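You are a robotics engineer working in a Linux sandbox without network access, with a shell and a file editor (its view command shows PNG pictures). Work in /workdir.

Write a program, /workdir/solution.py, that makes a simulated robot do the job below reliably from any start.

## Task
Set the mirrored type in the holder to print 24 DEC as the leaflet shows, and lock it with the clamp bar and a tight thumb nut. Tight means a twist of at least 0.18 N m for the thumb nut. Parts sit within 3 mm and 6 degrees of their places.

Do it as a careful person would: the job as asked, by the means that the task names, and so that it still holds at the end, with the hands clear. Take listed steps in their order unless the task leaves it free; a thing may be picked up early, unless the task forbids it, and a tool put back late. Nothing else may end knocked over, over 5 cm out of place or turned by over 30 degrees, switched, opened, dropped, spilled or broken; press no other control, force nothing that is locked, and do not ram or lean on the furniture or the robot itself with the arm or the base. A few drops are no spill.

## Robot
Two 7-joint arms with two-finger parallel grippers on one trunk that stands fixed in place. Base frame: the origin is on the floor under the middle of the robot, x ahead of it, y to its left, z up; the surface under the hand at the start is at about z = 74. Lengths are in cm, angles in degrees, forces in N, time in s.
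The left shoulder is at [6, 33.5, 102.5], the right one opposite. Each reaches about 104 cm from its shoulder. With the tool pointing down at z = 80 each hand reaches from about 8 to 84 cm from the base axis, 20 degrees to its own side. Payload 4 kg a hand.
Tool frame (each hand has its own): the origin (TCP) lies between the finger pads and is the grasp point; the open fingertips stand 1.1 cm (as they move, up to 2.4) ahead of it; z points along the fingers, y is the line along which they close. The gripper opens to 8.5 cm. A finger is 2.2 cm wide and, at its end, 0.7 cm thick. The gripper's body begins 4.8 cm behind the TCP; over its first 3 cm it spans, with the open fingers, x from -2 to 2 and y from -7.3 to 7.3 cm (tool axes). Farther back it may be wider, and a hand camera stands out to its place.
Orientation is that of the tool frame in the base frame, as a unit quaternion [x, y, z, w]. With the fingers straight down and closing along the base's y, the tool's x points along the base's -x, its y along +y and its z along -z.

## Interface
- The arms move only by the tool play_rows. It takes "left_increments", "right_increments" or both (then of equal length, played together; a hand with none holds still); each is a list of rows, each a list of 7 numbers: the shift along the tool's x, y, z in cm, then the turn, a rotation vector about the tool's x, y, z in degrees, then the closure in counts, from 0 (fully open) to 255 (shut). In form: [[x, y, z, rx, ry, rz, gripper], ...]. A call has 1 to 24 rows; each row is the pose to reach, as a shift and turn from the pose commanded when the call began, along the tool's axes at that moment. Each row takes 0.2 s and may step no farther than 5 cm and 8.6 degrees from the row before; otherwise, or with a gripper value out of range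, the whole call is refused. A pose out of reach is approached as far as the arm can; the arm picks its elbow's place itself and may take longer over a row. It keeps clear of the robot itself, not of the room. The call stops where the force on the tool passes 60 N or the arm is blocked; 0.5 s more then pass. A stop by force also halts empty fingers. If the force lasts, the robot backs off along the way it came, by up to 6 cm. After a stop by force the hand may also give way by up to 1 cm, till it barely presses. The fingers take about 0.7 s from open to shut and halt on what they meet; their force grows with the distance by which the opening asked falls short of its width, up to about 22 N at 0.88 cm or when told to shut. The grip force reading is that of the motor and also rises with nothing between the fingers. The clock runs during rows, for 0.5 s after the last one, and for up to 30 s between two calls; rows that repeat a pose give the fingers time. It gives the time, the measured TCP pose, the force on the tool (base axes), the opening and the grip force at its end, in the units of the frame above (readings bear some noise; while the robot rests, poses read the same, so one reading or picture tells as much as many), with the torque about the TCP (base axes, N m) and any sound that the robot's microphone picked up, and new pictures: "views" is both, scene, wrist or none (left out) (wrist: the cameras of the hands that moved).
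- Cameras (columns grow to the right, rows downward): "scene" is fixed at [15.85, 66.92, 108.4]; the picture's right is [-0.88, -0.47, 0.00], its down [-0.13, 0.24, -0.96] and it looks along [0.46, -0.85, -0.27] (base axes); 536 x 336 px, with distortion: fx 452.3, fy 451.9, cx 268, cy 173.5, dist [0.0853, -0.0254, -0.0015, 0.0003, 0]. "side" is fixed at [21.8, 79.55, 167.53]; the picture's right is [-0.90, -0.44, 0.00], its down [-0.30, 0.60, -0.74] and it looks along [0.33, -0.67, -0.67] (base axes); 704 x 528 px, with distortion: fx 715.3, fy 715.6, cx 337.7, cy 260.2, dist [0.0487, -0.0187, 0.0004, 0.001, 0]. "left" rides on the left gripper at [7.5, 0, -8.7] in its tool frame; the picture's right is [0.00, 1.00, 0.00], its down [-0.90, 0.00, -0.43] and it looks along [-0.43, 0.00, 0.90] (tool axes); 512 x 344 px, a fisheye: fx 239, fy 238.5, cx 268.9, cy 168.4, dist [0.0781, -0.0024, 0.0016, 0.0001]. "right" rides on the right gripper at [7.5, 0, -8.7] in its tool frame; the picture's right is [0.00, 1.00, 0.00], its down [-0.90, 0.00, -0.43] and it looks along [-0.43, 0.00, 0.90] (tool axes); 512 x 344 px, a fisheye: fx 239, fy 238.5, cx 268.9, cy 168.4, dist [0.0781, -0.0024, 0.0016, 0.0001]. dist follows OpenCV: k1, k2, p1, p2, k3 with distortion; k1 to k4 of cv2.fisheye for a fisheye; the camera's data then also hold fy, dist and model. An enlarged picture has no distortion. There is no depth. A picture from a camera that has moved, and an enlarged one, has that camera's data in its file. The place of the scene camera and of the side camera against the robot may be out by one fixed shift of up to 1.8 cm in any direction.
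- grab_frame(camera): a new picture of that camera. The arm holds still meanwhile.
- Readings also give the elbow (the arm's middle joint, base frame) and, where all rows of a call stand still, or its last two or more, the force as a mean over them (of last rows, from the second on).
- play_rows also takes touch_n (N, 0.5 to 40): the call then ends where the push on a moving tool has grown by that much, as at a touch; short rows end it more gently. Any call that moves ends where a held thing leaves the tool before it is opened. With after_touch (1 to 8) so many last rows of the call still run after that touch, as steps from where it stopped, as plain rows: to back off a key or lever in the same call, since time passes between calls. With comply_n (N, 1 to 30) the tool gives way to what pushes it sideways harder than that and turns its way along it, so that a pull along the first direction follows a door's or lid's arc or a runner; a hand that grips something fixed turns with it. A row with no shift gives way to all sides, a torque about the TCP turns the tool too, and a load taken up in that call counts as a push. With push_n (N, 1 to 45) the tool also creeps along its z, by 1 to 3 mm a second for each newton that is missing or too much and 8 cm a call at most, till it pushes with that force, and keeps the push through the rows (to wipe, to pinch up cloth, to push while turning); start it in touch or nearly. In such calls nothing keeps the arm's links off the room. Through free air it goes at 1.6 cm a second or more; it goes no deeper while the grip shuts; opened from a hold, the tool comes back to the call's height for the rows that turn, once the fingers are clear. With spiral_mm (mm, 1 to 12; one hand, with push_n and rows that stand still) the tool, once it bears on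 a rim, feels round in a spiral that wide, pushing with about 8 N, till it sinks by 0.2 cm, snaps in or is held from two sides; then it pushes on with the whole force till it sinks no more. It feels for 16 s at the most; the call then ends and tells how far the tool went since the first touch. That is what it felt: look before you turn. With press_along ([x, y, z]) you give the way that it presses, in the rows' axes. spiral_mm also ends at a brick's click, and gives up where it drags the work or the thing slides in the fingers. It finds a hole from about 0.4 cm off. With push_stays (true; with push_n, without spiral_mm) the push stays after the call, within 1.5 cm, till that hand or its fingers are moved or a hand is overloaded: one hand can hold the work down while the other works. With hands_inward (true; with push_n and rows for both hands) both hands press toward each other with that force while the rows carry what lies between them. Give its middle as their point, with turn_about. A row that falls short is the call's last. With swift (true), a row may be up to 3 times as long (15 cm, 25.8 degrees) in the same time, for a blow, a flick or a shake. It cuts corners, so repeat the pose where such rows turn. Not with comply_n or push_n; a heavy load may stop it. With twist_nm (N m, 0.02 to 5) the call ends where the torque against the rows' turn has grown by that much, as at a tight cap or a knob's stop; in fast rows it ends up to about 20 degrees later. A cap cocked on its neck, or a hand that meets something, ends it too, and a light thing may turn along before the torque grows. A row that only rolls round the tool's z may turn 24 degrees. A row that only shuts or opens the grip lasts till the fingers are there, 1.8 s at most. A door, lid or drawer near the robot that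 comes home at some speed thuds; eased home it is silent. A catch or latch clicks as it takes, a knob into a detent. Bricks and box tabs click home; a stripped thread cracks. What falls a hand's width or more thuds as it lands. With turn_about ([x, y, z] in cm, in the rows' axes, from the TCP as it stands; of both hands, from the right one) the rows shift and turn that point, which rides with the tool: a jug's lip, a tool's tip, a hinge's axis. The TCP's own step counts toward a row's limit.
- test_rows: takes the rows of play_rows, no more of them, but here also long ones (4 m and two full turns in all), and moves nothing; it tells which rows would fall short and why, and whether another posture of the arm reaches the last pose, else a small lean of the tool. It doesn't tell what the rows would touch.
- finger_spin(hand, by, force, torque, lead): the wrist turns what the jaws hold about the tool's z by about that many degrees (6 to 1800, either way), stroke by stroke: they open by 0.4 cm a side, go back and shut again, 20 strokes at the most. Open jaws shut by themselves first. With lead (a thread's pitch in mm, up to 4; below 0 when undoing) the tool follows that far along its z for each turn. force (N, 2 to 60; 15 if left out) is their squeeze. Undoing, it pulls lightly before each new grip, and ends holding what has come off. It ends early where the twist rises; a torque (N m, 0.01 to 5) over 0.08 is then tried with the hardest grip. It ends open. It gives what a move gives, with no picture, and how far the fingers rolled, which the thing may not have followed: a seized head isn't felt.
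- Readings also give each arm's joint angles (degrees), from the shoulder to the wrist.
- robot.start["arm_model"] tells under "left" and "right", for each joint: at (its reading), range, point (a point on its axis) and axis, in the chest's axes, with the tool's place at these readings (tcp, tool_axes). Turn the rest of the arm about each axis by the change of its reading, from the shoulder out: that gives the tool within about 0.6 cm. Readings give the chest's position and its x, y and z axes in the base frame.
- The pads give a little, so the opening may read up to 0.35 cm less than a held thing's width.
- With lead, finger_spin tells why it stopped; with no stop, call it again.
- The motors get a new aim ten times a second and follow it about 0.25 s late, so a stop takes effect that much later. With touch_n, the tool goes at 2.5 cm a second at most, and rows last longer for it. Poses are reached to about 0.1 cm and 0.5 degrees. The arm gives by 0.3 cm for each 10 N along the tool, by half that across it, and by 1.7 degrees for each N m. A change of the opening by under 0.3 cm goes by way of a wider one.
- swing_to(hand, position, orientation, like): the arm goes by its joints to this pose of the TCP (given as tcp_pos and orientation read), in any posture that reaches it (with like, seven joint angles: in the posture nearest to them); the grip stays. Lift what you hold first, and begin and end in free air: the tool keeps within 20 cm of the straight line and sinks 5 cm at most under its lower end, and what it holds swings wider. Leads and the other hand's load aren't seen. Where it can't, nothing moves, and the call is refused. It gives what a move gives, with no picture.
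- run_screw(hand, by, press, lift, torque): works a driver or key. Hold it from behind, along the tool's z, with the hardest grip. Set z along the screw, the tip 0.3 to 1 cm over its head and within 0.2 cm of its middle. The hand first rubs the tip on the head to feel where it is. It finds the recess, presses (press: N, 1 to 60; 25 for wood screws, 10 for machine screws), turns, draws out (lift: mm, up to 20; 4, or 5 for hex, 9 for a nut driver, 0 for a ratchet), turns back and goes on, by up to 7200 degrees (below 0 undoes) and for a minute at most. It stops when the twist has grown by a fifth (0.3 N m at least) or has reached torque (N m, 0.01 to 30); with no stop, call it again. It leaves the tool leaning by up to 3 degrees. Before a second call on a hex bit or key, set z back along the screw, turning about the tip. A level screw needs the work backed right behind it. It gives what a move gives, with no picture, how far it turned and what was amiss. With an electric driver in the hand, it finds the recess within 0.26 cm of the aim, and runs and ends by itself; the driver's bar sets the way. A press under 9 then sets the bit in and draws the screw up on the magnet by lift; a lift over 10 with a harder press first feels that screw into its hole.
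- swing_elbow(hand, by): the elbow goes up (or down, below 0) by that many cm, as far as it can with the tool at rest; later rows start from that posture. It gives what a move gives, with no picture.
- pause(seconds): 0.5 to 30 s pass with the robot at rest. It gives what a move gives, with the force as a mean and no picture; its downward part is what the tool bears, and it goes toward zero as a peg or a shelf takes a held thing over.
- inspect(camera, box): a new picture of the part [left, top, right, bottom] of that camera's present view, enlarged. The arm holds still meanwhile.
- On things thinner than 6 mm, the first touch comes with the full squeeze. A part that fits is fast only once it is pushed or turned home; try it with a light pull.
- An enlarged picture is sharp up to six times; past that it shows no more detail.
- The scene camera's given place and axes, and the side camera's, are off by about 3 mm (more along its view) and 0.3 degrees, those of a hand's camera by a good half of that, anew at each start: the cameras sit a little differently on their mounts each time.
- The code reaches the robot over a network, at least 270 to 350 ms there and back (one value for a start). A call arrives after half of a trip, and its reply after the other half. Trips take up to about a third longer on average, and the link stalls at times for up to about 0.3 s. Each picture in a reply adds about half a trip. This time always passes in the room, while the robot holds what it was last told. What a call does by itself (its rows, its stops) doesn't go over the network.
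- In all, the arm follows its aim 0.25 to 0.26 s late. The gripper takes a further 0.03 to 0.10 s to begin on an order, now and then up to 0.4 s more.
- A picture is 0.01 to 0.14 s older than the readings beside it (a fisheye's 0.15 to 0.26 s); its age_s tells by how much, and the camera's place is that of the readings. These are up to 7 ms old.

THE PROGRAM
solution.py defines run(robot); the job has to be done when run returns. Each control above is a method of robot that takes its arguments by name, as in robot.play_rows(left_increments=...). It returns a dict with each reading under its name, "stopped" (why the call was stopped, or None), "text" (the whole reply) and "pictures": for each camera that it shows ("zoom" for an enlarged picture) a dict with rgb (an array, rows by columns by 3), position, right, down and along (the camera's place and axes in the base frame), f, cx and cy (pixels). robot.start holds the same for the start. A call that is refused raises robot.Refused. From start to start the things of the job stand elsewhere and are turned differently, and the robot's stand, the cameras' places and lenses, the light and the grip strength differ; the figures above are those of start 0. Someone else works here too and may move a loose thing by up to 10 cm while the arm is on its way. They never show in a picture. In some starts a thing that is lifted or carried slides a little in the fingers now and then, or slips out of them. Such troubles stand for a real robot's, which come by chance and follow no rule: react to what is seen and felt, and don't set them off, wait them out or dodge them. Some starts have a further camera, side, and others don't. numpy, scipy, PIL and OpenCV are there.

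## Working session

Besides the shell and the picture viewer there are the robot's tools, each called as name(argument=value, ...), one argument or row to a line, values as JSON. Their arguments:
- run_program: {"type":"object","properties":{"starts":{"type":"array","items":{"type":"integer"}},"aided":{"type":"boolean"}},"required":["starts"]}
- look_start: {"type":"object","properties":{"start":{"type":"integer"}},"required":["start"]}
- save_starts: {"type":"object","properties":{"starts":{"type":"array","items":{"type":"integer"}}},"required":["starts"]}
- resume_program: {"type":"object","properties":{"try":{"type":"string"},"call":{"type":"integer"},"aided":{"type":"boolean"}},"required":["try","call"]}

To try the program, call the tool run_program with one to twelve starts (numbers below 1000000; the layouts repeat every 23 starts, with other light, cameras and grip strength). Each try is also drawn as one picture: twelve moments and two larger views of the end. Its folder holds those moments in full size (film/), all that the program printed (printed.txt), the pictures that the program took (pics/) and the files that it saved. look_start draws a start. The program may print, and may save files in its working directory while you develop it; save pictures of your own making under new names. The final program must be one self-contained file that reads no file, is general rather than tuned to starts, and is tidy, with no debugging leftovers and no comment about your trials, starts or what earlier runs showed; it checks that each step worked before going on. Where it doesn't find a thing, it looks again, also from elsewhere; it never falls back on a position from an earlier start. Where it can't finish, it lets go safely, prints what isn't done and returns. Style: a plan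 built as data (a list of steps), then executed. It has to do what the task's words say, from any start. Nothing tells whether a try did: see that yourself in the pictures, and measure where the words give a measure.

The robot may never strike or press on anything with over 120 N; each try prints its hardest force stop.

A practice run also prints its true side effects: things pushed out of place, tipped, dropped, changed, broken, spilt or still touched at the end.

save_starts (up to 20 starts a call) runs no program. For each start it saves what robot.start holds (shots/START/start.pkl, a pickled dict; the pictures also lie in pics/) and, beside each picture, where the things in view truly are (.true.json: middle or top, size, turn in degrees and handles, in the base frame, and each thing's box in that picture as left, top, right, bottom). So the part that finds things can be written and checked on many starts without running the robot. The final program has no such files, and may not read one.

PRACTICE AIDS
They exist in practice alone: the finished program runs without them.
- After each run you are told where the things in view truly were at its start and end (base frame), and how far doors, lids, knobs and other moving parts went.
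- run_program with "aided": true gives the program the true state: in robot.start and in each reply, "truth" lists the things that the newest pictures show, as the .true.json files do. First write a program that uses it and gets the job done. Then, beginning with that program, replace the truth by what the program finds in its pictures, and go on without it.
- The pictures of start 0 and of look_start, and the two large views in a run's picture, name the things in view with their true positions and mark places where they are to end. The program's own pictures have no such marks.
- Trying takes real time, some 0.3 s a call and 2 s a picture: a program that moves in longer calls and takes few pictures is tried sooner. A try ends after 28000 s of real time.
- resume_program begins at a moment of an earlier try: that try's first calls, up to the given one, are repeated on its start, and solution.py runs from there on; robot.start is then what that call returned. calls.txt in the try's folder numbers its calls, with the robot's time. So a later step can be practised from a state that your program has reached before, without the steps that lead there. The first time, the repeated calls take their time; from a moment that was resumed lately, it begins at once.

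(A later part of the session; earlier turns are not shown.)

```bash
cd /workdir; cat src/4_vision.py src/5_arm.py
```

```text
# ---------------------------------------------------------------- vision

SLANTS = 8  # edge directions told apart in a search


def ramp(value, low, high):
    return np.clip((value - low) / (high - low), 0, 1)


def blur(image, sigma):
    return cv2.GaussianBlur(image.astype(np.float32), (0, 0), sigma)


def sample(image, pixels):
    pixels = np.asarray(pixels, np.float32)
    return cv2.remap(image, pixels[..., 0], pixels[..., 1], cv2.INTER_LINEAR, borderMode=cv2.BORDER_REPLICATE)


def paints_of(tones):
    """How well each pixel goes with each paint, from its lightness, redness and yellowness against the table."""
    light, a, b = cv2.split(tones)
    red, brass = ramp(a - 0.5 * b, 0.35, 0.75), ramp(b - 0.5 * a, 0.5, 0.8)
    grey = ramp(abs(a), 0.16, 0.08) * ramp(abs(b + 0.03), 0.16, 0.09)
    beige = ramp(b, 0.1, 0.18) * (1 - red) * (1 - brass)
    printed = ramp(blur(abs(light - blur(light, 5)), 5), 0.02, 0.05)
    return np.stack([beige, red, brass, grey, grey * ramp(light, 0, -0.2), ramp(b, -0.14, -0.22), printed])


def edges_of(tones):
    """Each pixel's edge, as a complex number: its strength from 0 to 1 and twice its direction."""
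    slope = (cv2.Sobel(tones, -1, 1, 0) + 1j * cv2.Sobel(tones, -1, 0, 1)) / 8
    return (slope ** 2).sum(2) / ((abs(slope) ** 2).sum(2) + 0.025 ** 2)


class View:
    """An undistorted picture with its camera."""

    def __init__(self, picture, camera, white, target):
        rgb = picture["rgb"]
        self.camera, self.target = camera, target
        self.f, self.centre = picture["f"], np.array([picture["cx"], picture["cy"]])
        self.size = np.array(rgb.shape[1::-1])
        self.scale = self.f / norm(target - self.eye)
        self.grain = max(0.7, 0.25 * self.scale ** 0.4)
        light = np.log((blur(rgb, self.grain) + 12) / (white + 12)).astype(np.float32)
        r, g, b = cv2.split(np.where(rgb >= 250, light.max(2, keepdims=True), light))
        self.tones = cv2.merge([g, 2 * (r - g), 2 * (g - b)])
        self.paints = paints_of(self.tones)
        self.near_red = cv2.dilate(self.paints[PAINTS.index("red")], np.ones((5, 5)))
        self.free = np.ones(g.shape, np.uint8)
        self.screens = []
        self.coarse = {}

    @property
    def eye(self):
        return self.camera[:3, 3]

    def project(self, points):
        local = carry(inv(self.camera), points)
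        return self.f * local[..., :2] / np.maximum(local[..., 2:], 0.1) + self.centre

    def spot(self, pixel, height):
        """The point at this height that a pixel shows."""
        ray = self.camera[:3, :3] @ np.r_[(pixel - self.centre) / self.f, 1]
        return self.eye + ray * (height - self.eye[2]) / min(ray[2], -1e-3)

    def blank(self, corners):
        """Leave out the part of the picture that a convex body covers."""
        pixels = np.clip(self.project(corners), -2e4, 2e4).astype(np.int32)
        cv2.fillConvexPoly(self.free, cv2.convexHull(pixels), 0)

    def shows(self, pixels):
        cell = np.clip(np.round(pixels).astype(int), 0, self.size - 1)
        return ((pixels > 3) & (pixels < self.size - 4)).all(-1) & (self.free[cell[..., 1], cell[..., 0]] > 0)

    def sees(self, points):
        seen = self.shows(self.project(points))
        for solid, pose in self.screens:
            seen[seen] = ~solid.hides(carry(inv(pose), points[seen]), carry(inv(pose), self.eye))
        return seen

    def cues(self, cell):
        """Maps, from -1 to 1 and in cells of this size, of each paint and each slant of edge; 0 where hidden."""
        if cell not in self.coarse:
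            zoom = min(1.0, 1 / (cell * self.scale))
            tones, free, *paints = (cv2.resize(image, None, fx=zoom, fy=zoom, interpolation=cv2.INTER_AREA)
                                    for image in (self.tones, self.free, *self.paints))
            edge, seen = edges_of(tones), cv2.erode(free, np.ones((3, 3)), borderValue=0)
            edges = [abs(edge) * ramp(np.cos(np.angle(edge) - 2 * np.pi * k / SLANTS), 0.5, 0.9) for k in range(SLANTS)]
            maps = paints + [cv2.dilate(slant, np.ones((3, 3))) for slant in edges]
            self.coarse[cell] = zoom, np.stack([(2 * blur(m, 0.8) - 1) * seen for m in maps])
        return self.coarse[cell]


def patches(view, paint, thickness, area):
    """The middles of the patches of a paint that are at least so thick and so large."""
    mask = (view.paints[PAINTS.index(paint)] > 0.5) * view.free
    mask = cv2.morphologyEx(mask, cv2.MORPH_OPEN, np.ones((int(thickness * view.scale) | 1,) * 2))
    _, _, stats, middles = cv2.connectedComponentsWithStats(mask)
    middles = middles[1:][stats[1:, cv2.CC_STAT_AREA] > area * view.scale ** 2]
    return [view.spot(middle, TABLE + 2.5) for middle in middles]


def grey_squares(view, side=2.3, cell=0.16):
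    """The middles of the cubes that would show the grey, about level squares in a picture: the spacer is one."""
    axis = span(min(26, 400 / view.scale), cell)
    plan = (grid(axis, axis, [0]) + [*view.target[:2], TABLE + 2.6]).reshape(len(axis), len(axis), 3)
    pixels = view.project(plan)
    edge = edges_of(sample(blur(view.tones, 0.4 * cell * view.scale), pixels)) * view.shows(pixels)
    cells = span(side, cell) + 1j * span(side, cell)[:, None]
    squareness = 0
    for slant in np.exp(1j * np.radians(np.arange(0, 90, 10))):
        sides = []
        for normal in slant * 1j ** np.arange(4):
            local = cells / normal
            kernel = np.exp(-0.5 * ((local.real - side / 2) / 0.15) ** 2) * (abs(local.imag) < 0.42 * side)
            sides.append(np.maximum(cv2.filter2D((edge / normal ** 2).real, -1, kernel / kernel.sum()), 0))
        squareness = np.maximum(squareness, np.prod(sides, 0) ** 0.1)
    pale = view.paints[PAINTS.index("grey")] * ramp(view.tones[..., 0], -0.5, -0.3)
    heat = squareness * blur(sample(pale, pixels), 0.4 / cell)
    peaks = (heat == cv2.dilate(heat, np.ones((13, 13)))) & (heat > 0.63)
    return list(plan[peaks][np.argsort(-heat[peaks])] - 1.2 * Z)


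def busiest_dark(view, cell=0.2):
    """Where dark grey things show the most edges: the holder, if it is in the picture."""
    zoom, cues = view.cues(cell)
    heat = blur((cues[-SLANTS:].max(0) > -0.3) * np.maximum(cues[PAINTS.index("dark")], 0), 3.5 / cell)
    return [view.spot(np.array(cv2.minMaxLoc(heat)[3]) / zoom, TABLE + 2)] if heat.max() > 0.1 else []


def search(shape, view, point, ground, paint, turns, spread, cell):
    """Score the shape in each turn, resting on the ground with its paint near the line of sight to the point.

    Gives each turn's best score and pose.
    """
    ray = unit(point - view.eye)
    facing = np.einsum("ijk,ok->oij", shape.normals, -ray @ turns)
    edge_shown = ((facing > 0.05) & shape.bare).any(2) & ((facing.prod(2) < 0) | ~shape.smooth) & ~shape.red
    spot_shown = -ray @ turns @ shape.spot_normals.T > 0.25
    cue = spot_shown & (shape.spot_paints == PAINTS.index(paint))
    useful = cue.sum(1) >= 0.25 * cue.sum(1).max()
    turns, cue, shown = turns[useful], cue[useful], np.c_[spot_shown, edge_shown][useful]
    middle = np.einsum("oij,oj->oi", turns, cue @ shape.spots / cue.sum(1, keepdims=True))
    height = ground - (turns[:, 2] @ shape.hull.T).min(1) + middle[:, 2]
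    origins = view.eye + ray * ((height - view.eye[2]) / ray[2])[:, None] - middle
    axes = view.camera[:3, :3]
    points = (np.vstack([shape.spots, shape.points]) @ turns.transpose(0, 2, 1) + (origins - view.eye)[:, None]) @ axes
    along = np.cross(shape.normals[:, 0], shape.normals[:, 1]) @ turns.transpose(0, 2, 1) @ axes
    rims = points[:, len(shape.spots):]
    along = along[..., :2] - along[..., 2:] * rims[..., :2] / rims[..., 2:]
    slants = np.round(np.arctan2(along[..., 0], -along[..., 1]) * SLANTS / np.pi).astype(int) % SLANTS
    layers = np.c_[np.tile(shape.spot_paints, (len(turns), 1)), len(view.paints) + slants][shown]
    zoom, cues = view.cues(cell)
    lens = np.diag([view.f * zoom, view.f * zoom, 1])
    lens[:2, 2] = (view.centre + 0.5) * zoom
    points, firsts = (lens @ points[shown].T).astype(np.float32, order="C"), np.cumsum(shown.sum(1)) - shown.sum(1)
    offsets, scores = grid(span(spread, 2 * cell), span(spread, 2 * cell), [0]), []
    for offset in (offsets @ axes @ lens.T).astype(np.float32):
        moved = points + offset[:, None]
        column, row = (np.clip(moved[k] / np.maximum(moved[2], 0.1), 0, cues.shape[2 - k] - 1).astype(int) for k in (0, 1))
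        scores.append(np.add.reduceat(cues.take((layers * cues.shape[1] + row) * cues.shape[2] + column), firsts))
    poses = np.tile(np.eye(4), (len(turns), 1, 1))
    poses[:, :3, :3], poses[:, :3, 3] = turns, origins + offsets[np.argmax(scores, 0)]
    return np.max(scores, 0) / (shown.sum(1) + 20), poses


Match = namedtuple("Match", "points pull miss weight")


def match_edges(shape, pose, view, reach):
    """For each edge point in sight: how far off the nearest edge in the picture is, and along what direction."""
    points, pull, red = shape.edges_from(carry(inv(pose), view.eye))
    points, pull = carry(pose, points), pull @ pose[:3, :3].T
    shown = view.sees(points)
    points, pull, red, pixels = points[shown], pull[shown], red[shown], view.project(points[shown])
    if not len(points):
        return Match(points, pull, np.zeros(0), np.zeros(0))
    across = unit(view.project(points + 0.01 * np.cross(pull, unit(points - view.eye))) - pixels)[:, ::-1] * [1, -1]
    scale = ((view.project(points + 0.01 * pull) - pixels) * across).sum(1) / 0.01
    across, scale = across * np.sign(scale)[:, None], abs(scale) + 1e-6
    steps = span(min(np.ceil(reach * scale.max()) + 2, 60), 1.0)
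    line = pixels[:, None] + steps[:, None] * across[:, None]
    aside = 1.5 * view.grain * across[:, None, ::-1] * [1, -1]
    profile = sum(sample(view.tones, line + k * aside) for k in (-1, 0, 1)) / 3
    change, near_red = np.gradient(profile, axis=1), sample(view.near_red, line)
    slope = np.where(red[:, None], np.maximum(-change[..., 1], 0) * near_red, norm(change, axis=2) * (1 - near_red))
    left, mid, right = slope[:, :-2], slope[:, 1:-1], slope[:, 2:]
    offset = (steps[1:-1] + 0.5 * (left - right) / np.minimum(left - 2 * mid + right, -1e-9)) / scale[:, None]
    strength = mid ** 2 / (mid ** 2 + 0.015 ** 2) * ((mid >= left) & (mid > right) & view.shows(line[:, 1:-1]))
    appeal = strength * mid ** 0.5 * np.exp(-1.5 * np.minimum(abs(offset) / reach, 4) ** 2)
    best = np.arange(len(points)), appeal.argmax(1)
    return Match(points, pull, np.clip(offset[best], -2 * reach, 2 * reach), strength[best])


def levers(match, origin):
    """How a small shift and a small turn about the origin move each edge point along its pull."""
    return np.c_[match.pull, np.cross(match.points - origin, match.pull)]


def robust_step(rows, miss, weight, reach, stiffness, strain):
    step = np.zeros(rows.shape[1])
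    for _ in range(4):
        w = weight / (1 + ((miss - rows @ step) / (0.4 * reach)) ** 2) ** 2
        step = np.linalg.solve((rows.T * w) @ rows + stiffness + 0.05 * np.eye(len(step)),
                               (rows.T * w) @ miss - stiffness @ strain)
    return step


def nudged(pose, step, origin):
    return shift(origin + step[:3]) @ turn(np.degrees(step[3:])) @ shift(-origin) @ pose


def strain_of(pose, rest, point):
    return np.r_[carry(pose, point) - carry(rest, point), np.radians(rotvec_of(pose @ inv(rest)))]


def fit(shape, pose, views, reaches, stiffness):
    """Draw the shape's edges onto those in the pictures, held to the given pose by springs of this stiffness."""
    rest = pose
    for reach in reaches:
        origin = carry(pose, shape.middle)
        match = Match(*map(np.concatenate, zip(*(match_edges(shape, pose, view, reach) for view in views))))
        strain = strain_of(pose, rest, shape.middle)
        pose = nudged(pose, robust_step(levers(match, origin), match.miss, match.weight, reach, stiffness, strain), origin)
    return pose


def rate(shape, pose, view, within, paint_weight=1.0):
    """How well the picture bears out the shape at this pose, from 0 to 1, and how much of the shape is in it."""
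    match = match_edges(shape, pose, view, 2 * within)
    spots, paints = shape.spots_from(carry(inv(pose), view.eye))
    pixels, shown = view.project(carry(pose, spots)), view.sees(carry(pose, spots))
    if shown.sum() < 5 or len(match.miss) < 5:
        return 0.0, 0.0
    column, row = np.round(pixels[shown]).astype(int).T
    hits = view.paints[paints[shown], row, column]
    painted = np.prod([np.r_[hits[paints[shown] == paint], 1, 1].mean() for paint in set(paints[shown])])
    return painted ** paint_weight * np.mean(match.weight * np.exp(-0.5 * (match.miss / within) ** 2)), shown.mean()


def calibrate(shape, sightings, views):
    """Fit a shape that stands level on the table, and the camera's error on its mount, to views from one camera.

    The sightings are the poses at which each view alone puts the shape.
    """
    rough = np.median(sightings, 0)
    pose = rest = shift(*rough[:2, 3], TABLE) @ turn(rotvec_of(rough)[2] * Z)
    cameras, fix = [view.camera for view in views], np.eye(4)
    stiffness = np.diag([0, 0, 20, 3e5, 3e5, 0] + [0.1] * 3 + [300] * 3)
    for reach, trust in ((0.15, 1.0), (0.3, 0.3), (0.2, 0.2), (0.15, 0.15), (0.1, 0.1), (0.08, 0.08), *[(0.06, 0.06)] * 2):
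        rows, misses, weights = [], [], []
        for sighting, view in zip(sightings, views):
            match = match_edges(shape, sighting, view, reach)
            on_camera = levers(match, view.eye).reshape(-1, 2, 3) @ view.camera[:3, :3]
            apart = match.points - carry(pose @ inv(sighting), match.points)
            rows.append(np.c_[levers(match, pose[:3, 3]), -on_camera.reshape(-1, 6)])
            misses.append(match.miss + (apart * match.pull).sum(1))
            weights.append(match.weight)
        strain = np.r_[strain_of(pose, rest, 0 * Z), strain_of(fix, np.eye(4), 0 * Z)]
        step = robust_step(*map(np.concatenate, (rows, misses, weights)), trust, stiffness, strain)
        pose, fix = nudged(pose, step[:6], pose[:3, 3]), fix @ nudged(np.eye(4), step[6:], 0 * Z)
        sightings = [pose] * len(views)
        for view, camera in zip(views, cameras):
            view.camera = camera @ fix
    return pose, fix
# ---------------------------------------------------------------- arms

DOWN = turn(180 * Y)
CAMERA = shift(7.5, 0, -8.75) @ turn(-25.5 * Y) @ turn(90 * Z)
UPPER_ARM, FOREARM, WRIST_TO_TCP = 42.1, 31.4, 31.0
SHUT = 255


def tool_turn(yaw, lean=(0, 0, 0)):
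    return turn(lean) @ turn(yaw * Z) @ DOWN


def yaw_and_lean(pose):
    lean = swing(-Z, pose[:3, 2])
    level = turn(-lean) @ spin(pose) @ DOWN
    return np.degrees(np.arctan2(level[1, 0], level[0, 0])), lean


def line(start, goal, step):
    """Evenly spaced poses on the straight way from start to goal."""
    move, rotvec = (goal - start)[:3, 3], rotvec_of(goal @ inv(start))
    count = int(max(norm(move) / step, norm(rotvec) / 6)) + 1
    return [shift(start[:3, 3] + t * move) @ turn(t * rotvec) @ spin(start) for t in np.arange(1, count + 1) / count]


class Arm:
    """One arm: its moves, its grip and its camera."""

    def __init__(self, robot, side):
        self.robot, self.side = robot, side
        start = robot.start
        self.shoulder = np.add(start["chest position"], start["arm_model"][side]["point"][1])
        self.lens = start["pictures"][side]
        self.white = None
        self.camera_fix = np.eye(4)
        self.camera_shifts = {}
        self.closure = 0
        self.headroom = STUD_TOP + 1.2
        self.read(start)
        self.aim = self.pose

    def read(self, reply):
        self.pose = shift(reply[self.side + "_tcp_pos"])
        self.pose[:3, :3] = Rotation.from_quat(reply[self.side + "_orientation"]).as_matrix()
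        self.width = reply[self.side + "_gripper_width"]
        self.elbow = np.array(reply[self.side + "_elbow"])
        self.force = np.array(reply.get(self.side + "_mean force", reply[self.side + "_ft_force"]))
        self.torque = np.array(reply[self.side + "_wrist_torque"])

    def posture(self, pose, elbow=None):
        """The arm's stretch, wrist bend, wrist roll and elbow at a pose, with the elbow at its highest."""
        wrist = carry(pose, -WRIST_TO_TCP * Z)
        stretch, way = norm(wrist - self.shoulder), unit(wrist - self.shoulder)
        if elbow is None:
            along = min((UPPER_ARM ** 2 - FOREARM ** 2 + stretch ** 2) / (2 * stretch), UPPER_ARM)
            elbow = self.shoulder + along * way + np.sqrt(UPPER_ARM ** 2 - along ** 2) * unit(Z - way[2] * way)
        forearm = (wrist - elbow) @ pose[:3, :3]
        return stretch, angle(forearm, Z), np.degrees(np.arctan2(forearm[1], forearm[0])), elbow

    def reaches(self, pose, spare=0.5):
        stretch, bend, roll, _ = self.posture(pose)
        return 29 < stretch < UPPER_ARM + FOREARM - spare and 14 < bend < 110 and abs(roll) < 150

    def outward(self, point):
        """The axis about which the tool leans to reach farther toward a point."""
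        return np.cross(unit((point - self.shoulder) * [1, 1, 0]), Z)

    def rows(self, poses):
        steps = [inv(self.aim) @ pose for pose in poses]
        return {self.side + "_increments": [[*map(float, s[:3, 3]), *map(float, rotvec_of(s)), self.closure] for s in steps]}

    def play(self, poses, **how):
        """Go through the poses. Tells why the arm stopped short, or None."""
        for first in range(0, len(poses), 20):
            batch = poses[first:first + 20]
            reply = self.robot.play_rows(**self.rows(batch), **how)
            self.read(reply)
            miss = inv(batch[-1]) @ self.pose
            if reply["stopped"] or norm(miss[:3, 3]) > 1.0 or norm(rotvec_of(miss)) > 2.5:
                level = norm(rotvec_of(miss)) < 0.8
                self.aim = shift(self.pose[:3, 3]) @ spin(batch[-1] if level else self.pose)
                return reply["stopped"] or "the pose is out of reach"
            self.aim = batch[-1]
        return None

    def move(self, goal, step=2.5, **how):
        return self.play(line(self.aim, goal, step), **how)

    def settle(self, goal, within):
        """In free air, take out the small error with which the arm came to a pose. Tells why it stopped, or None."""
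        for _ in range(4):
            miss, rotvec = (goal - self.pose)[:3, 3], rotvec_of(goal @ inv(self.pose))
            print("   settle", miss.round(2), rotvec.round(1))  # DEV
            if norm(rotvec) < 0.45:
                rotvec = 0 * rotvec
                if abs(miss[:2]).max() < within and abs(miss[2]) < 2 * within:
                    break
            stopped = self.move(shift(self.aim[:3, 3] + 0.9 * miss) @ turn(rotvec) @ spin(self.aim), 0.1, touch_n=6)
            if stopped:
                return stopped
        self.aim = goal
        return None

    def open_to(self, width):
        self.closure = int(np.clip(round((8.54 - width) / 0.03365), 0, SHUT))
        return self.play([self.aim] * 2)

    def shut(self):
        self.closure = SHUT
        return self.play([self.aim] * 3)

    def lifted(self, pose, load=()):
        """The pose raised till the hand and its load clear all that stands on the table."""
        points = np.vstack([bulk.hull for bulk in hand_bulk(3.0)] + [np.reshape(load, (-1, 3))])
        return shift(0, 0, max(0, TABLE + self.headroom - carry(pose, points)[:, 2].min())) @ pose

    def route(self, start, goal, load, detour):
        """Poses over the table from start to goal, turning the way that keeps the wrist within its range."""
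        (yaw, lean), (end_yaw, end_lean) = yaw_and_lean(start), yaw_and_lean(goal)
        move, roll_now = (goal - start)[:3, 3], self.posture(self.pose, self.elbow)[2]
        routes = []
        for laps in (-1, 0, 1):
            twist = (end_yaw - yaw + 180) % 360 - 180 + 360 * laps
            count = int(max((norm(move) + 3 * detour) / 3.5, (abs(twist) + norm(end_lean - lean)) / 8)) + 1
            poses = [shift(start[:3, 3] + t * move - detour * np.sin(np.pi * t) * X)
                     @ tool_turn(yaw + t * twist, lean + t * (end_lean - lean)) for t in np.arange(1, count + 1) / count]
            rolls = np.unwrap([roll_now] + [self.posture(pose)[2] for pose in poses], period=360)
            routes.append((abs(rolls[-1]), laps, poses))
        return [self.lifted(pose, load) for pose in min(routes)[2]]

    def raise_elbow(self):
        sag = self.posture(self.pose)[3][2] - self.elbow[2]
        if sag > 2.5:
            self.read(self.robot.swing_elbow(hand=self.side, by=float(sag)))

    def picture(self, target, radius):
        """An enlarged view of what lies within the radius of a point.

        The camera's given place is steadier than the reading of the tool's, but off by a fixed shift.
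        """
        sight = carry(inv(self.pose @ CAMERA), target)
        off, lens = np.radians(angle(sight, Z)), self.lens
        bent = off * (1 + sum(k * off ** (2 * i + 2) for i, k in enumerate(lens["dist"])))
        half, size = max(lens["f"] * np.arctan(radius / norm(sight)), 12), lens["rgb"].shape[1::-1]
        middle = np.clip([lens["cx"], lens["cy"]] + lens["f"] * bent * unit(sight[:2]), 0, size)
        box = [int(v) for s in (-1, 1) for v in np.clip(middle + s * half, 0, size)]
        picture = self.robot.inspect(camera=self.side, box=box)["pictures"]["zoom"]
        given = shift(picture["position"])
        given[:3, :3] = Rotation.from_matrix(np.c_[picture["right"], picture["down"], picture["along"]]).as_matrix()
        self.camera_shifts.setdefault(given.round(2).tobytes(), (given - self.pose @ CAMERA)[:3, 3])
        given = shift(-np.mean(list(self.camera_shifts.values()), 0)) @ given
        self.pose = given @ inv(CAMERA)
        if self.white is None:
            self.white = np.median(picture["rgb"], axis=(0, 1))
        view = View(picture, given @ self.camera_fix, self.white, target)
        fingers, rest = hand_bulk(round(self.width, 1))
        for corners in fingers.corners + rest.corners[:3]:
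            view.blank(carry(self.pose, corners + 0.08 * np.sign(corners - corners.mean(0))))
        return view
```

```bash
cd /workdir; cat src/6_scene.py src/7_looks.py
```

```text
# ---------------------------------------------------------------- finding things

def turns_of(rests, yaws):
    return np.array([(turn(yaw * Z) @ turn(rest))[:3, :3] for rest in rests for yaw in yaws])


UPRIGHT = [0 * Z]
LEANING = [16 * heading(way) for way in range(0, 360, 90)]
LYING = [90 * Y, -90 * Y, 90 * X, -108 * X]
RESTING = turns_of(UPRIGHT + LEANING + LYING + [66 * X, 180 * X], range(0, 360, 12))
WEDGED = turns_of([tilt * heading(way) for tilt in (28, 50, 72, 110, 135) for way in range(0, 360, 45)], range(0, 360, 12))
BLANK = "unread block"
PRISMS = {**{glyph: type_block(glyph) for glyph in GLYPHS}, BLANK: [BODY, FOOT], "spacer": SPACER, "nut": NUT,
          "bar": BAR, "holder": HOLDER, "mat": MAT, "leaflet": LEAFLET}
PITCH = {"bar": 0.35, "holder": 0.6, "mat": 1.2, "leaflet": 2.0}
SHAPES = {name: Shape(prisms, PITCH.get(name, 0.25)) for name, prisms in PRISMS.items()}

RELIEF = Prism(oblong(-0.8, 0.8, -1.1, 1.1), 2.8, 3.0)
BULKS = {name: Bulk([BODY, FOOT, RELIEF] if prisms[0] is BODY else prisms, PITCH.get(name, 0.4))
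         for name, prisms in PRISMS.items()}

Kind = namedtuple("Kind", "names paint clues turns spread cell least")
RED = Kind([*GLYPHS, "nut"], "red", lambda view: patches(view, "red", 0, 0.3), RESTING, 0.16, 0.08, 0.45)
GREY = Kind(["spacer"], "grey", grey_squares, RESTING, 0.85, 0.07, 0.65)
BRASS = Kind(["bar"], "brass", lambda view: patches(view, "brass", 0.8, 10),
             turns_of(UPRIGHT + [90 * X], range(0, 180, 4)), 2.4, 0.15, 0.55)
BEIGE = Kind([BLANK], "beige", lambda view: patches(view, "beige", 1.4, 3), RESTING, 0.5, 0.08, 0.45)
STEEL = Kind(["holder"], "dark", busiest_dark, turns_of(UPRIGHT, range(0, 360, 4)), 5.0, 0.2, 0.6)
NAVY = Kind(["mat"], "navy", lambda view: patches(view, "navy", 2, 100), turns_of(UPRIGHT, range(0, 180, 4)), 6, 0.3, 0.6)
PAPER = Kind(["leaflet"], "print", lambda view: [view.target], turns_of([63 * X], range(-120, -59, 3)), 22, 0.5, 0.55)
Thing = namedtuple("Thing", "name pose quality share")


def recognise(kind, view, point, ground):
    """The thing of this kind that best explains what the picture shows at the point."""
    guesses = []
    for name in kind.names:
        scores, poses = search(SHAPES[name], view, point, ground, kind.paint, kind.turns, kind.spread, kind.cell)
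        guesses += [(score, name, pose) for score, pose in zip(scores, poses)]
    tried, things = [], []
    for _, name, pose in sorted(guesses, key=lambda guess: -guess[0])[:80]:
        if len(tried) < 5 and all(name != n or norm(rotvec_of(pose @ inv(p))) > 40 for n, p in tried):
            tried.append((name, pose))
            shape = SHAPES[name]
            stiffness = np.diag([0, 0, 1] + [shape.radius ** 3 * 0.1] * 2 + [0])
            pose = fit(shape, pose, [view], kind.cell * np.array([4, 3, 2, 2, 1.5, 1.2, 1]), stiffness)
            things.append(Thing(name, pose, *rate(shape, pose, view, 0.6 * kind.cell)))
    return max(things, key=lambda thing: thing.quality)


def bears_glyph(name, pose, views):
    """Whether no other glyph goes better with the block at this pose."""
    def score(glyph):
        return sum(rate(SHAPES[glyph], pose, view, 0.05)[0] for view in views)

    print("   glyph", name, sorted([(round(float(score(glyph)), 2), glyph) for glyph in GLYPHS])[::-1][:3])  # DEV
    return score(name) > 0.97 * max(map(score, GLYPHS))


def middle_of(thing):
    return carry(thing.pose, SHAPES[thing.name].middle)


def gap_between(bulk, pose, other, other_pose):
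    """About how far apart two bodies are; below zero if they overlap."""
    relative = inv(other_pose) @ pose
    apart = norm(carry(relative, bulk.middle) - other.middle) - bulk.radius - other.radius
    if apart > 5:
        return apart
    return min(other.gaps(carry(relative, bulk.skin)).min(), bulk.gaps(carry(inv(relative), other.skin)).min())


class Scene:
    """What stands where on the table."""

    def __init__(self):
        self.things = []
        self.seated = set()

    def get(self, name):
        return next((thing for thing in self.things if thing.name == name), None)

    def forget(self, name):
        self.things = [thing for thing in self.things if thing.name != name]
        self.seated.discard(name)

    def drop(self, old):
        self.things = [thing for thing in self.things if thing is not old]

    def clear(self, point, radius):
        """Forget the loose things round a point."""
        self.things = [thing for thing in self.things if thing.name in (*self.seated, "mat", "leaflet")
                       or norm((middle_of(thing) - point)[:2]) > radius]

    def put(self, name, pose):
        new = Thing(name, pose, 1.0, 1.0)
        self.forget(name)
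        self.things = [thing for thing in self.things
                       if thing.name != BLANK or norm(middle_of(thing) - middle_of(new)) > 1.5] + [new]

    def seat(self, name, pose):
        self.put(name, pose)
        self.seated.add(name)

    def add(self, new):
        """Take in a sighting, unless it is at odds with a better one."""
        def clashes(thing):
            apart = norm(middle_of(thing) - middle_of(new))
            if thing.name == new.name:
                return apart < {"mat": 10, BLANK: 1.5}.get(new.name, np.inf)
            return apart < 1.5 and not {thing.name, new.name} & {"mat", "holder"}

        def worth(thing):
            return thing.quality * thing.share * (0.5 if thing.name == BLANK else 1)

        if all(worth(thing) < worth(new) for thing in self.things if clashes(thing)):
            self.things = [thing for thing in self.things if not clashes(thing)] + [new]
        elif new.name in GLYPHS:
            self.add(new._replace(name=BLANK))

    def is_new(self, view, point, paint, sought):
        """Whether a patch of this paint lies on the table, and no thing that is known well accounts for it."""
        end = view.spot(view.project(point), TABLE)
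        under_spacer = ("mat", "holder") if sought == "spacer" else ("mat",)
        for thing in self.things:
            has_paint = PAINTS.index(paint) in SHAPES[thing.name].spot_paints and thing.share > 0.9
            if has_paint or thing.name == "leaflet" or paint == "grey" and thing.name not in under_spacer:
                if BULKS[thing.name].hides(carry(inv(thing.pose), [end]), carry(inv(thing.pose), view.eye))[0]:
                    return False
        return 30 < point[0] < 89 and abs(point[1]) < 62

    def is_by_holder(self, point):
        holder = self.get("holder")
        return BULKS["holder"].gaps(carry(inv(holder.pose), [point])).min() < 2.5

    def ground(self, point):
        """The height on which a thing at this place most likely stands."""
        height = 0
        for thing in self.things:
            x, y, _ = carry(inv(thing.pose), point)
            if thing.name == "mat":
                height = max(height, 0.6 * ramp(max(abs(x) - 9.5, abs(y) - 7.5), 1, -1))
            elif thing.name == "holder" and abs(x) < 8 and abs(y + 2) < 3.7:
                height = max(height, FLOOR if abs(y - ROW_Y) < 1 else SHELF)
            elif thing.name == "bar" and "bar" in self.seated and abs(x) < 6.6 and abs(y) < 1.9:
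                height = max(height, SHELF + 1.4)
        return TABLE + height

    def screen(self, view, name, pose):
        """Tell the view what may hide parts of the named thing."""
        middle = carry(pose, SHAPES[name].middle)
        view.screens = [(BULKS[thing.name], thing.pose) for thing in self.things
                        if thing.name not in (name, "mat", "leaflet", BLANK) and norm(middle_of(thing) - middle) < 11]

    def room(self, bulk, pose, but=None):
        """The gap between a body and the nearest thing, the table included. Loose things count as a little larger."""
        gaps = [gap_between(bulk, pose, BULKS[thing.name], thing.pose) - 0.25 * (thing.name not in self.seated)
                for thing in self.things if thing.name != but]
        return min(gaps + [carry(pose, bulk.hull)[:, 2].min() - TABLE])
# ---------------------------------------------------------------- looking about

TILES = {"left": [(66, 10), (68, 38), (48, 40), (48, 12)], "right": [(66, -10), (68, -36), (48, -38), (48, -12)]}
SIGHTS = [unit(np.array([-np.tan(np.radians(down)), np.tan(np.radians(aside)), 1]))
          for down in (12, 0, 24) for aside in (0, -20, 20)]


class Lookout:
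    """Moves the arms, one at a time, through free air and keeps the scene up to date."""

    def __init__(self, robot):
        self.arms = {side: Arm(robot, side) for side in ("left", "right")}
        self.scene = Scene()
        self.arm = self.arms["right"]

    def misses_leaflet(self, pose, width=8.5, margin=2.0):
        leaflet = self.scene.get("leaflet")
        return not leaflet or all(gap_between(bulk, pose, BULKS["leaflet"], leaflet.pose) > margin
                                  for bulk in hand_bulk(width))

    def travel(self, arm, goal, load=()):
        """Go up, over the table and down to the goal. The load is given as points in the tool frame."""
        start = arm.lifted(arm.aim, load)
        for detour in (0, 5, 10, 16):
            poses = arm.route(start, goal, load, detour)
            if all(self.misses_leaflet(pose, round(arm.width, 1), 0.8) for pose in poses[:-2]):
                break
        else:
            raise Mishap("the leaflet is in the way")
        stopped = arm.play(line(arm.aim, start, 1.5) + poses + line(poses[-1], goal, 1.0))
        if stopped:
            raise Mishap(f"the {arm.side} arm stopped on its way: {stopped}")
        arm.raise_elbow()

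    def park(self, arm):
        side = np.sign(arm.shoulder[1])
        self.travel(arm, shift(42, 38 * side, 100) @ tool_turn(90 * side))

    def use(self, side):
        """Make way for this arm."""
        if self.arm is not self.arms[side]:
            self.park(self.arms["left" if side == "right" else "right"])
            self.arm = self.arms[side]
            self.arm.raise_elbow()
        return self.arm

    def look(self, target, distance, radius, way=Z, yaw=None):
        """A view of the target from about this distance and way, with the tool at about this yaw if one is given."""
        arm, target = self.arm, np.array(target, float)
        wish, effort = (yaw_and_lean(arm.aim)[0], 0.1) if yaw is None else (yaw, 0.5)
        choices = []
        for twist, lean, (rank, sight) in product(range(-180, 180, 20), (0, 14, 28, 42), enumerate(SIGHTS)):
            tool = tool_turn(wish + twist, lean * arm.outward(target))
            back = -tool[:3, :3] @ sight
            pose = shift(target + distance * back) @ tool @ shift(-CAMERA[:3, 3])
            choices.append((angle(back, way) + effort * abs(twist) + 0.2 * lean + 0.7 * rank, len(choices), pose))
        for _, _, pose in sorted(choices):
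            pose = arm.lifted(pose)
            if arm.reaches(pose, 1.5) and self.misses_leaflet(pose):
                self.travel(arm, pose)
                return arm.picture(target, radius)
        raise Mishap(f"the {arm.side} camera can't get near {target.round()}")

    def notice(self, view, kinds=(NAVY, RED, BRASS, BEIGE, GREY), sought=None):
        """Add to the scene what is new in the view."""
        for kind in kinds:
            for point in kind.clues(view):
                spacer = self.scene.get("spacer")
                if kind is GREY and spacer and spacer.quality * spacer.share > 0.78:
                    break
                inside = view.shows(view.project(point + grid((-1, 1), (-1, 1), [0]))).all()
                if inside and self.scene.is_new(view, point, kind.paint, sought):
                    thing = self.examine(kind, view, point) if kind.cell < 0.2 else recognise(kind, view, point, TABLE)
                    print("   seen", _n[0], thing.name, middle_of(thing).round(1), round(thing.quality, 2), round(thing.share, 2))  # DEV
                    if thing.quality > kind.least and thing.share > 0.6:
                        self.scene.add(thing)

    def examine(self, kind, view, point):
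        """The part at a point, from a closer picture if need be. By the holder, a part can lie at any tilt."""
        if kind.cell * view.scale < 2.2:
            view = self.arm.picture(point, 2.2 * SHAPES[kind.names[0]].radius ** 0.8)
            point = min(kind.clues(view), key=lambda clue: norm(clue - point), default=point)
        ground = self.scene.ground(point)
        thing = recognise(kind, view, point, ground)
        if kind.turns is RESTING and thing.quality < 0.72 and self.scene.is_by_holder(point):
            wedged = recognise(kind._replace(turns=WEDGED), view, point, ground)
            thing = wedged if wedged.quality > thing.quality + 0.05 else thing
        unread = thing.name in GLYPHS and angle(thing.pose[:3, 2], view.eye - point) > 62
        return thing._replace(name=BLANK) if unread else thing

    def find_leaflet(self):
        for y, way in ((4, heading(170, 60)), (-8, heading(160, 50)), (16, heading(185, 55))):
            view = self.look((86, y, 87), 44, 36, way)
            thing = recognise(PAPER, view, view.target, TABLE)
            print("   seen", view.number, thing.name, middle_of(thing).round(1), rotvec_of(thing.pose).round(), round(thing.quality, 2), round(thing.share, 2))  # DEV
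            if thing.quality > PAPER.least:
                self.scene.add(thing)
            if thing.quality > 0.8:
                break
        if not self.scene.get("leaflet"):
            raise Mishap("the leaflet is not to be seen")

    def find_holder(self):
        for x, y in ((62, 2), (64, -14), (64, 18), (48, 0), (56, -28), (56, 32)):
            self.notice(self.look((x, y, TABLE), 32, 20), [STEEL])
            if self.scene.get("holder"):
                return
        raise Mishap("the holder is not to be seen")

    def measure_holder(self):
        """Look at the holder from all round, to learn just where it is and how the camera sits on the hand."""
        holder = self.scene.get("holder")
        middle = carry(holder.pose, (0, -2, SHELF))
        side = np.sign(self.arm.shoulder[1])
        views = [self.look(middle, distance, 11, heading(side * yaw + 180, lean), side * yaw) for yaw, distance, lean in
                 ((80, 17, 25), (100, 28, 0), (170, 22, 15), (250, 28, 20), (270, 17, 25))]
        known = STEEL._replace(turns=holder.pose[None, :3, :3], spread=3.0, cell=0.12)
        sightings = [recognise(known, view, middle, TABLE).pose for view in views]
        pose, fix = calibrate(SHAPES["holder"], sightings, views)
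        quality = sorted(rate(SHAPES["holder"], pose, view, 0.05)[0] for view in views)[1]
        print("   holder", pose[:3, 3].round(2), rotvec_of(pose).round(2), "fix", fix[:3, 3].round(2), rotvec_of(fix).round(2), round(quality, 2))  # DEV
        if quality < 0.5:
            raise Mishap("the holder could not be measured")
        self.arm.camera_fix = self.arm.camera_fix @ fix
        self.scene.seat("holder", (pose + holder.pose) / 2 if "holder" in self.scene.seated else pose)

    def survey(self, way=Z, sought=None):
        for x, y in TILES[self.arm.side]:
            self.notice(self.look((x, y, TABLE + 1), 29, 19, way), sought=sought)

    def look_at(self, target, distance, radius, way=Z):
        """A view with the arm that is nearer to the target, unless the one in use is near enough."""
        if abs(target[1] - self.arm.shoulder[1]) > 45:
            self.use("left" if target[1] > 0 else "right")
        return self.look(target, distance, radius, way)

    def read_blanks(self):
        """Look at the face of each block whose glyph has not shown yet."""
        for thing in [thing for thing in self.scene.things if thing.name == BLANK]:
            self.scene.drop(thing)
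            self.notice(self.look_at(middle_of(thing), 20, 7, unit(thing.pose[:3, 2] + 1.05 * Z)))

    def find(self, name, near=None):
        """Look for a thing: round the given place, then all over the table from several sides.

        A lying block whose glyph can't be read is taken for the one sought, to be checked once it stands.
        """
        def searches():
            for way in (Z, heading(150, 25)) * (near is not None):
                yield self.notice(self.look_at((*near[:2], TABLE + 1), 30, 19, way), sought=name)
            yield
            for way in (heading(120, 25), heading(240, 25), Z):
                for side in sorted(self.arms, key=lambda side: side != self.arm.side):
                    self.use(side)
                    yield self.survey(way, name)

        if self.scene.get(name):
            return
        for _ in searches():
            if not self.scene.get(name):
                self.read_blanks()
            blank = self.scene.get(BLANK)
            if not self.scene.get(name) and name in GLYPHS and blank and blank.pose[2, 2] < 0.7:
                self.scene.put(name, blank.pose)
            if self.scene.get(name):
                return
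        raise Mishap(f"{name} is not to be seen")
```

```bash
cd /workdir; cat src/8_grips.py; cat dev/hook.py dev/run1.py dev/build.sh
```

```text
# ---------------------------------------------------------------- choosing how to take a part

# A grip is the tool's pose in the part's frame; a move takes a part with it to a goal.
Grip = namedtuple("Grip", "cost tool width")
Move = namedtuple("Move", "side grip symmetry opening goal final")
# A handle tells where a part may be pinched, and how it may be left halfway to being the right way up.
Handle = namedtuple("Handle", "core sides depths slides symmetries halfway")
BLOCK_HANDLE = Handle(1.4 * Z, ((Y, 2.4), (X, 2.2)), (0.1, -0.15, -0.4), (0, 0.25, 0.5, 0.75, 0.95), (0,), LYING)
HANDLES = {
    "bar": Handle(0.54 * Z, ((Y, 3.78), (Z, 1.08)), (0.25, 0.05, -0.2), (0, 1.2), (0, 180), [60 * X, -60 * X]),
    "nut": Handle(2.05 * Z, ((Y, 2.7),), (0.9, 0.45, 0.2, -0.1, -0.4), (0,), range(0, 360, 30), LYING[:2]),
}
FOOT_BULK = Bulk([FOOT], 0.3)
STAGES = sorted(product(range(41, 60, 3), range(-15, 16, 3)), key=lambda spot: norm(np.subtract(spot, (48, 0))))


def handle_of(name):
    return HANDLES.get(name, BLOCK_HANDLE)


def points_down(tool, within=62):
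    return angle(tool[:3, 2], -Z) < within


@lru_cache(None)
def grips_of(name):
    """The ways of pinching a part, the surest first."""
    handle, grips = handle_of(name), []
    slides = sorted({side * slide for slide in handle.slides for side in (-1, 1)})
    leans = [0] + [side * lean for lean in (8, 16, 24, 32, 45, 58, 75, 90, 105, 122, 135, 150, 165) for side in (-1, 1)]
    for (axis, width), side, lean, skew in product(handle.sides, (1, -1), leans + [180], (0, -4, 4, -8, 8)):
        across, down = side * axis, -Y if axis is Z else -Z
        tool = np.eye(4)
        tool[:3, :3] = np.c_[np.cross(across, down), across, down]
        tool = tool @ turn(lean * Y) @ turn(skew * X)
        for (shallow, depth), slide in product(enumerate(handle.depths), slides):
            pose = shift(handle.core) @ tool @ shift(slide, 0, depth - tip_ahead(width))
            if name in HANDLES:
                sound = not skew or depth >= 0.2
            else:
                sound = axis is X or gap_between(hand_bulk(width)[0], pose, FOOT_BULK, np.eye(4)) > 0.25
            if sound:
                grips.append(Grip(6 * shallow + 2 * handle.slides.index(abs(slide)) + 8 * abs(skew), pose, width))
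    return grips


class Planner:
    """Chooses an arm, a grip and, where the part can't go straight to its place, a spot to set it down on the way."""

    def __init__(self, arms, scene):
        self.arms, self.scene = arms, scene

    def fits(self, name, pose, width, margin=0.1):
        fingers, rest = hand_bulk(round(width, 1))
        return self.scene.room(fingers, pose, name) > margin and self.scene.room(rest, pose, name) > 0.7

    def reaches(self, arm, pose):
        return arm.reaches(pose) and arm.reaches(arm.lifted(pose @ shift(0, 0, -3)) @ shift(0, 0, -1.5), 0.2)

    def opening_for(self, name, pose, grip):
        """The opening with which the hand gets round the part, or None."""
        if self.fits(name, pose, grip.width):
            for spare in (2.0, 1.2, 0.6):
                if all(self.fits(name, pose @ shift(0, 0, -back), grip.width + spare) for back in (0, 1.5, 3)):
                    return grip.width + spare
        return None

    def can_open(self, name, pose, width, margin=0.1):
        return all(self.fits(name, shift(0, 0, rise) @ pose, width + spare, margin)
                   for rise, spare in product((0, 1.5), (-0.2, 0.5)))

    def can_leave(self, arm, name, pose, width):
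        return self.reaches(arm, pose) and self.can_open(name, pose, width)

    def takes(self, name, grips, in_use):
        """The arms and grips that can take the part where it lies, the best first."""
        choices, pose = [], self.scene.get(name).pose
        for degrees in handle_of(name).symmetries:
            symmetry = turn(degrees * Z)
            for grip in grips:
                tool = pose @ symmetry @ grip.tool
                lean = angle(tool[:3, 2], -Z)
                for side in self.arms if points_down(tool) else ():
                    cost = grip.cost + 0.5 * lean + 4 * (side != in_use) + 0.03 * angle(tool[:3, 0], self.arms[side].aim[:3, 0])
                    choices.append((cost, len(choices), side, grip, symmetry, tool))
        for _, _, side, grip, symmetry, tool in sorted(choices):
            if self.reaches(self.arms[side], tool):
                yield side, grip, symmetry, tool

    def free_spots(self, name):
        """The few spots, in reach of both arms, with the most room for the part."""
        def room(spot):
            gaps = [BULKS[thing.name].gaps(carry(inv(thing.pose), [[*spot, TABLE + 0.5]])).min() + 2.5 * (thing.name == "mat")
                    for thing in self.scene.things if thing.name != name]
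            return min(*gaps, BULKS[name].radius + 4.5)

        return sorted(STAGES, key=room, reverse=True)[:6]

    def stage_for(self, arm, name, grip, rests, spots):
        """A pose on one of the spots at which this grip can leave the part. A lying part gets its top to one side."""
        bulk, now = BULKS[name], yaw_and_lean(arm.aim)[0]
        for rest in (turn(rest) for rest in rests if points_down(turn(rest) @ grip.tool)):
            rest = shift(-carry(rest, bulk.middle) * [1, 1, 0] - carry(rest, bulk.hull)[:, 2].min() * Z) @ rest
            if not self.can_open(name, shift(0, 0, TABLE) @ rest @ grip.tool, grip.width + 0.7):
                continue
            yaws = now - yaw_and_lean(rest @ grip.tool)[0] + np.array(sorted(range(-180, 180, 30), key=abs))
            for spot, yaw in product(spots, yaws):
                pose = shift(*spot, TABLE) @ turn(yaw * Z) @ rest
                if -0.65 < pose[0, 2] < 0.1 and self.can_leave(arm, name, pose @ grip.tool, grip.width + 0.7):
                    return pose
        return None

    def move_for(self, name, places, in_use):
        """The next move that brings the part nearer to one of these places, which are all alike; or None."""
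        limit = 17 if name in HANDLES else 33
        final = [grip for grip in grips_of(name) if points_down(grip.tool, limit) and abs(grip.tool[1, 1]) > 0.9999]
        for side, grip, symmetry, tool in self.takes(name, final, in_use):
            arm = self.arms[side]
            handiest = sorted(places, key=lambda place: abs(arm.posture(place @ grip.tool)[2]))
            goal = next((place for place in handiest if self.can_leave(arm, name, place @ grip.tool, grip.width)), None)
            opening = goal is not None and self.opening_for(name, tool, grip)
            if opening:
                return Move(side, grip, symmetry, opening, goal, True)
        spots = self.free_spots(name)
        for rests in (UPRIGHT, handle_of(name).halfway):
            usable = [grip for grip in grips_of(name) if any(points_down(turn(rest) @ grip.tool) for rest in rests)]
            for side, grip, symmetry, tool in self.takes(name, usable, in_use):
                opening = self.opening_for(name, tool, grip)
                goal = self.stage_for(self.arms[side], name, grip, rests, spots) if opening else None
                if goal is not None:
                    return Move(side, grip, symmetry, opening, goal, False)
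        return None

    def drag_for(self, name, in_use):
        """The arm, the pose of its shut fingers on top of the part, and the shift that best lets a hand take the part."""
        thing, bulk = self.scene.get(name), BULKS[name]
        takes = list(islice(self.takes(name, grips_of(name), in_use), 8))

        def merit(offset):
            gaps = np.array([min(gap_between(bulk, shift(t * offset) @ thing.pose, BULKS[other.name], other.pose)
                                 for other in self.scene.things if other is not thing) for t in (0.1, 0.4, 0.7, 1)])
            opening = max((self.opening_for(name, shift(offset) @ tool, grip) or grip.width) - grip.width
                          for _, grip, _, tool in takes) if takes else 0
            farness = norm((middle_of(thing) + offset)[:2] - STAGES[0])
            return 10 * np.minimum(gaps, 0.3).sum() + 2 * opening - 0.1 * farness - 0.1 * norm(offset)

        offset = max((length * heading(way) for length in (2, 4, 7) for way in range(0, 360, 20)), key=merit)
        top = np.r_[middle_of(thing)[:2], carry(thing.pose, bulk.hull)[:, 2].max()]
        for lean, yaw, arm in product((0, 10, 20), range(0, 360, 20), self.arms.values()):
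            pose = shift(top) @ tool_turn(yaw, lean * arm.outward(top)) @ shift(0, 0, -tip_ahead(0))
            if all(self.reaches(arm, tool) and self.fits(name, tool, 0) for tool in (pose, shift(offset) @ pose)):
                return arm.side, pose, offset
        raise Mishap(f"no hand gets at {name}")

    def spinning_grasp(self, pose, in_use):
        """The arm, and the grasp as near the vertical as it can reach, for turning the nut at this pose."""
        head = carry(pose, HANDLES["nut"].core)
        for lean, side in product((0, 2, 4, 6), sorted(self.arms, key=lambda side: side != in_use)):
            arm = self.arms[side]
            grasps = [shift(head) @ tool_turn(yaw, lean * arm.outward(head)) @ shift(0, 0, 0.45 - tip_ahead(2.7))
                      for yaw in range(0, 360, 30)]
            grasp = min(grasps, key=lambda grasp: abs(arm.posture(grasp)[2]))
            if self.reaches(arm, grasp):
                return side, grasp
        raise Mishap("no hand reaches the stud")


# ---- development hooks
import pickle as _pk, time as _time
_n = [0]
_picture = Arm.picture
def _saving(self, target, radius):
    real = self.robot
    class Tap:
        def inspect(s, **k):
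            s.r = real.inspect(**k); return s.r
    self.robot = tap = Tap()
    try: view = _picture(self, target, radius)
    finally: self.robot = real
    p = dict(tap.r['pictures']['zoom']); _n[0] += 1
    p.update(camera=view.camera, side=self.side, pose=self.pose, width=self.width, white=self.white, fix=self.camera_fix, target=target, radius=radius, free=np.packbits(view.free), rgb=cv2.imencode('.png', p['rgb'])[1])
    _pk.dump(p, open('v%03d.pkl' % _n[0], 'wb')); view.number = _n[0]
    return view
Arm.picture = _saving
import builtins, traceback
def print(*a):
    s=' '.join(str(x) for x in a); open('log.txt','a').write(s+'\n')
    if not s.startswith('   '): builtins.print(s)
np.set_printoptions(suppress=True,linewidth=200)
_run=run
def run(robot):
    _run(robot)
    print('cpu',round(_time.process_time()))
#!/bin/bash
cd /workdir; cat src/[1-9]*.py dev/hook.py $1 > solution.py; python -c "import ast;ast.parse(open('solution.py').read())"
```

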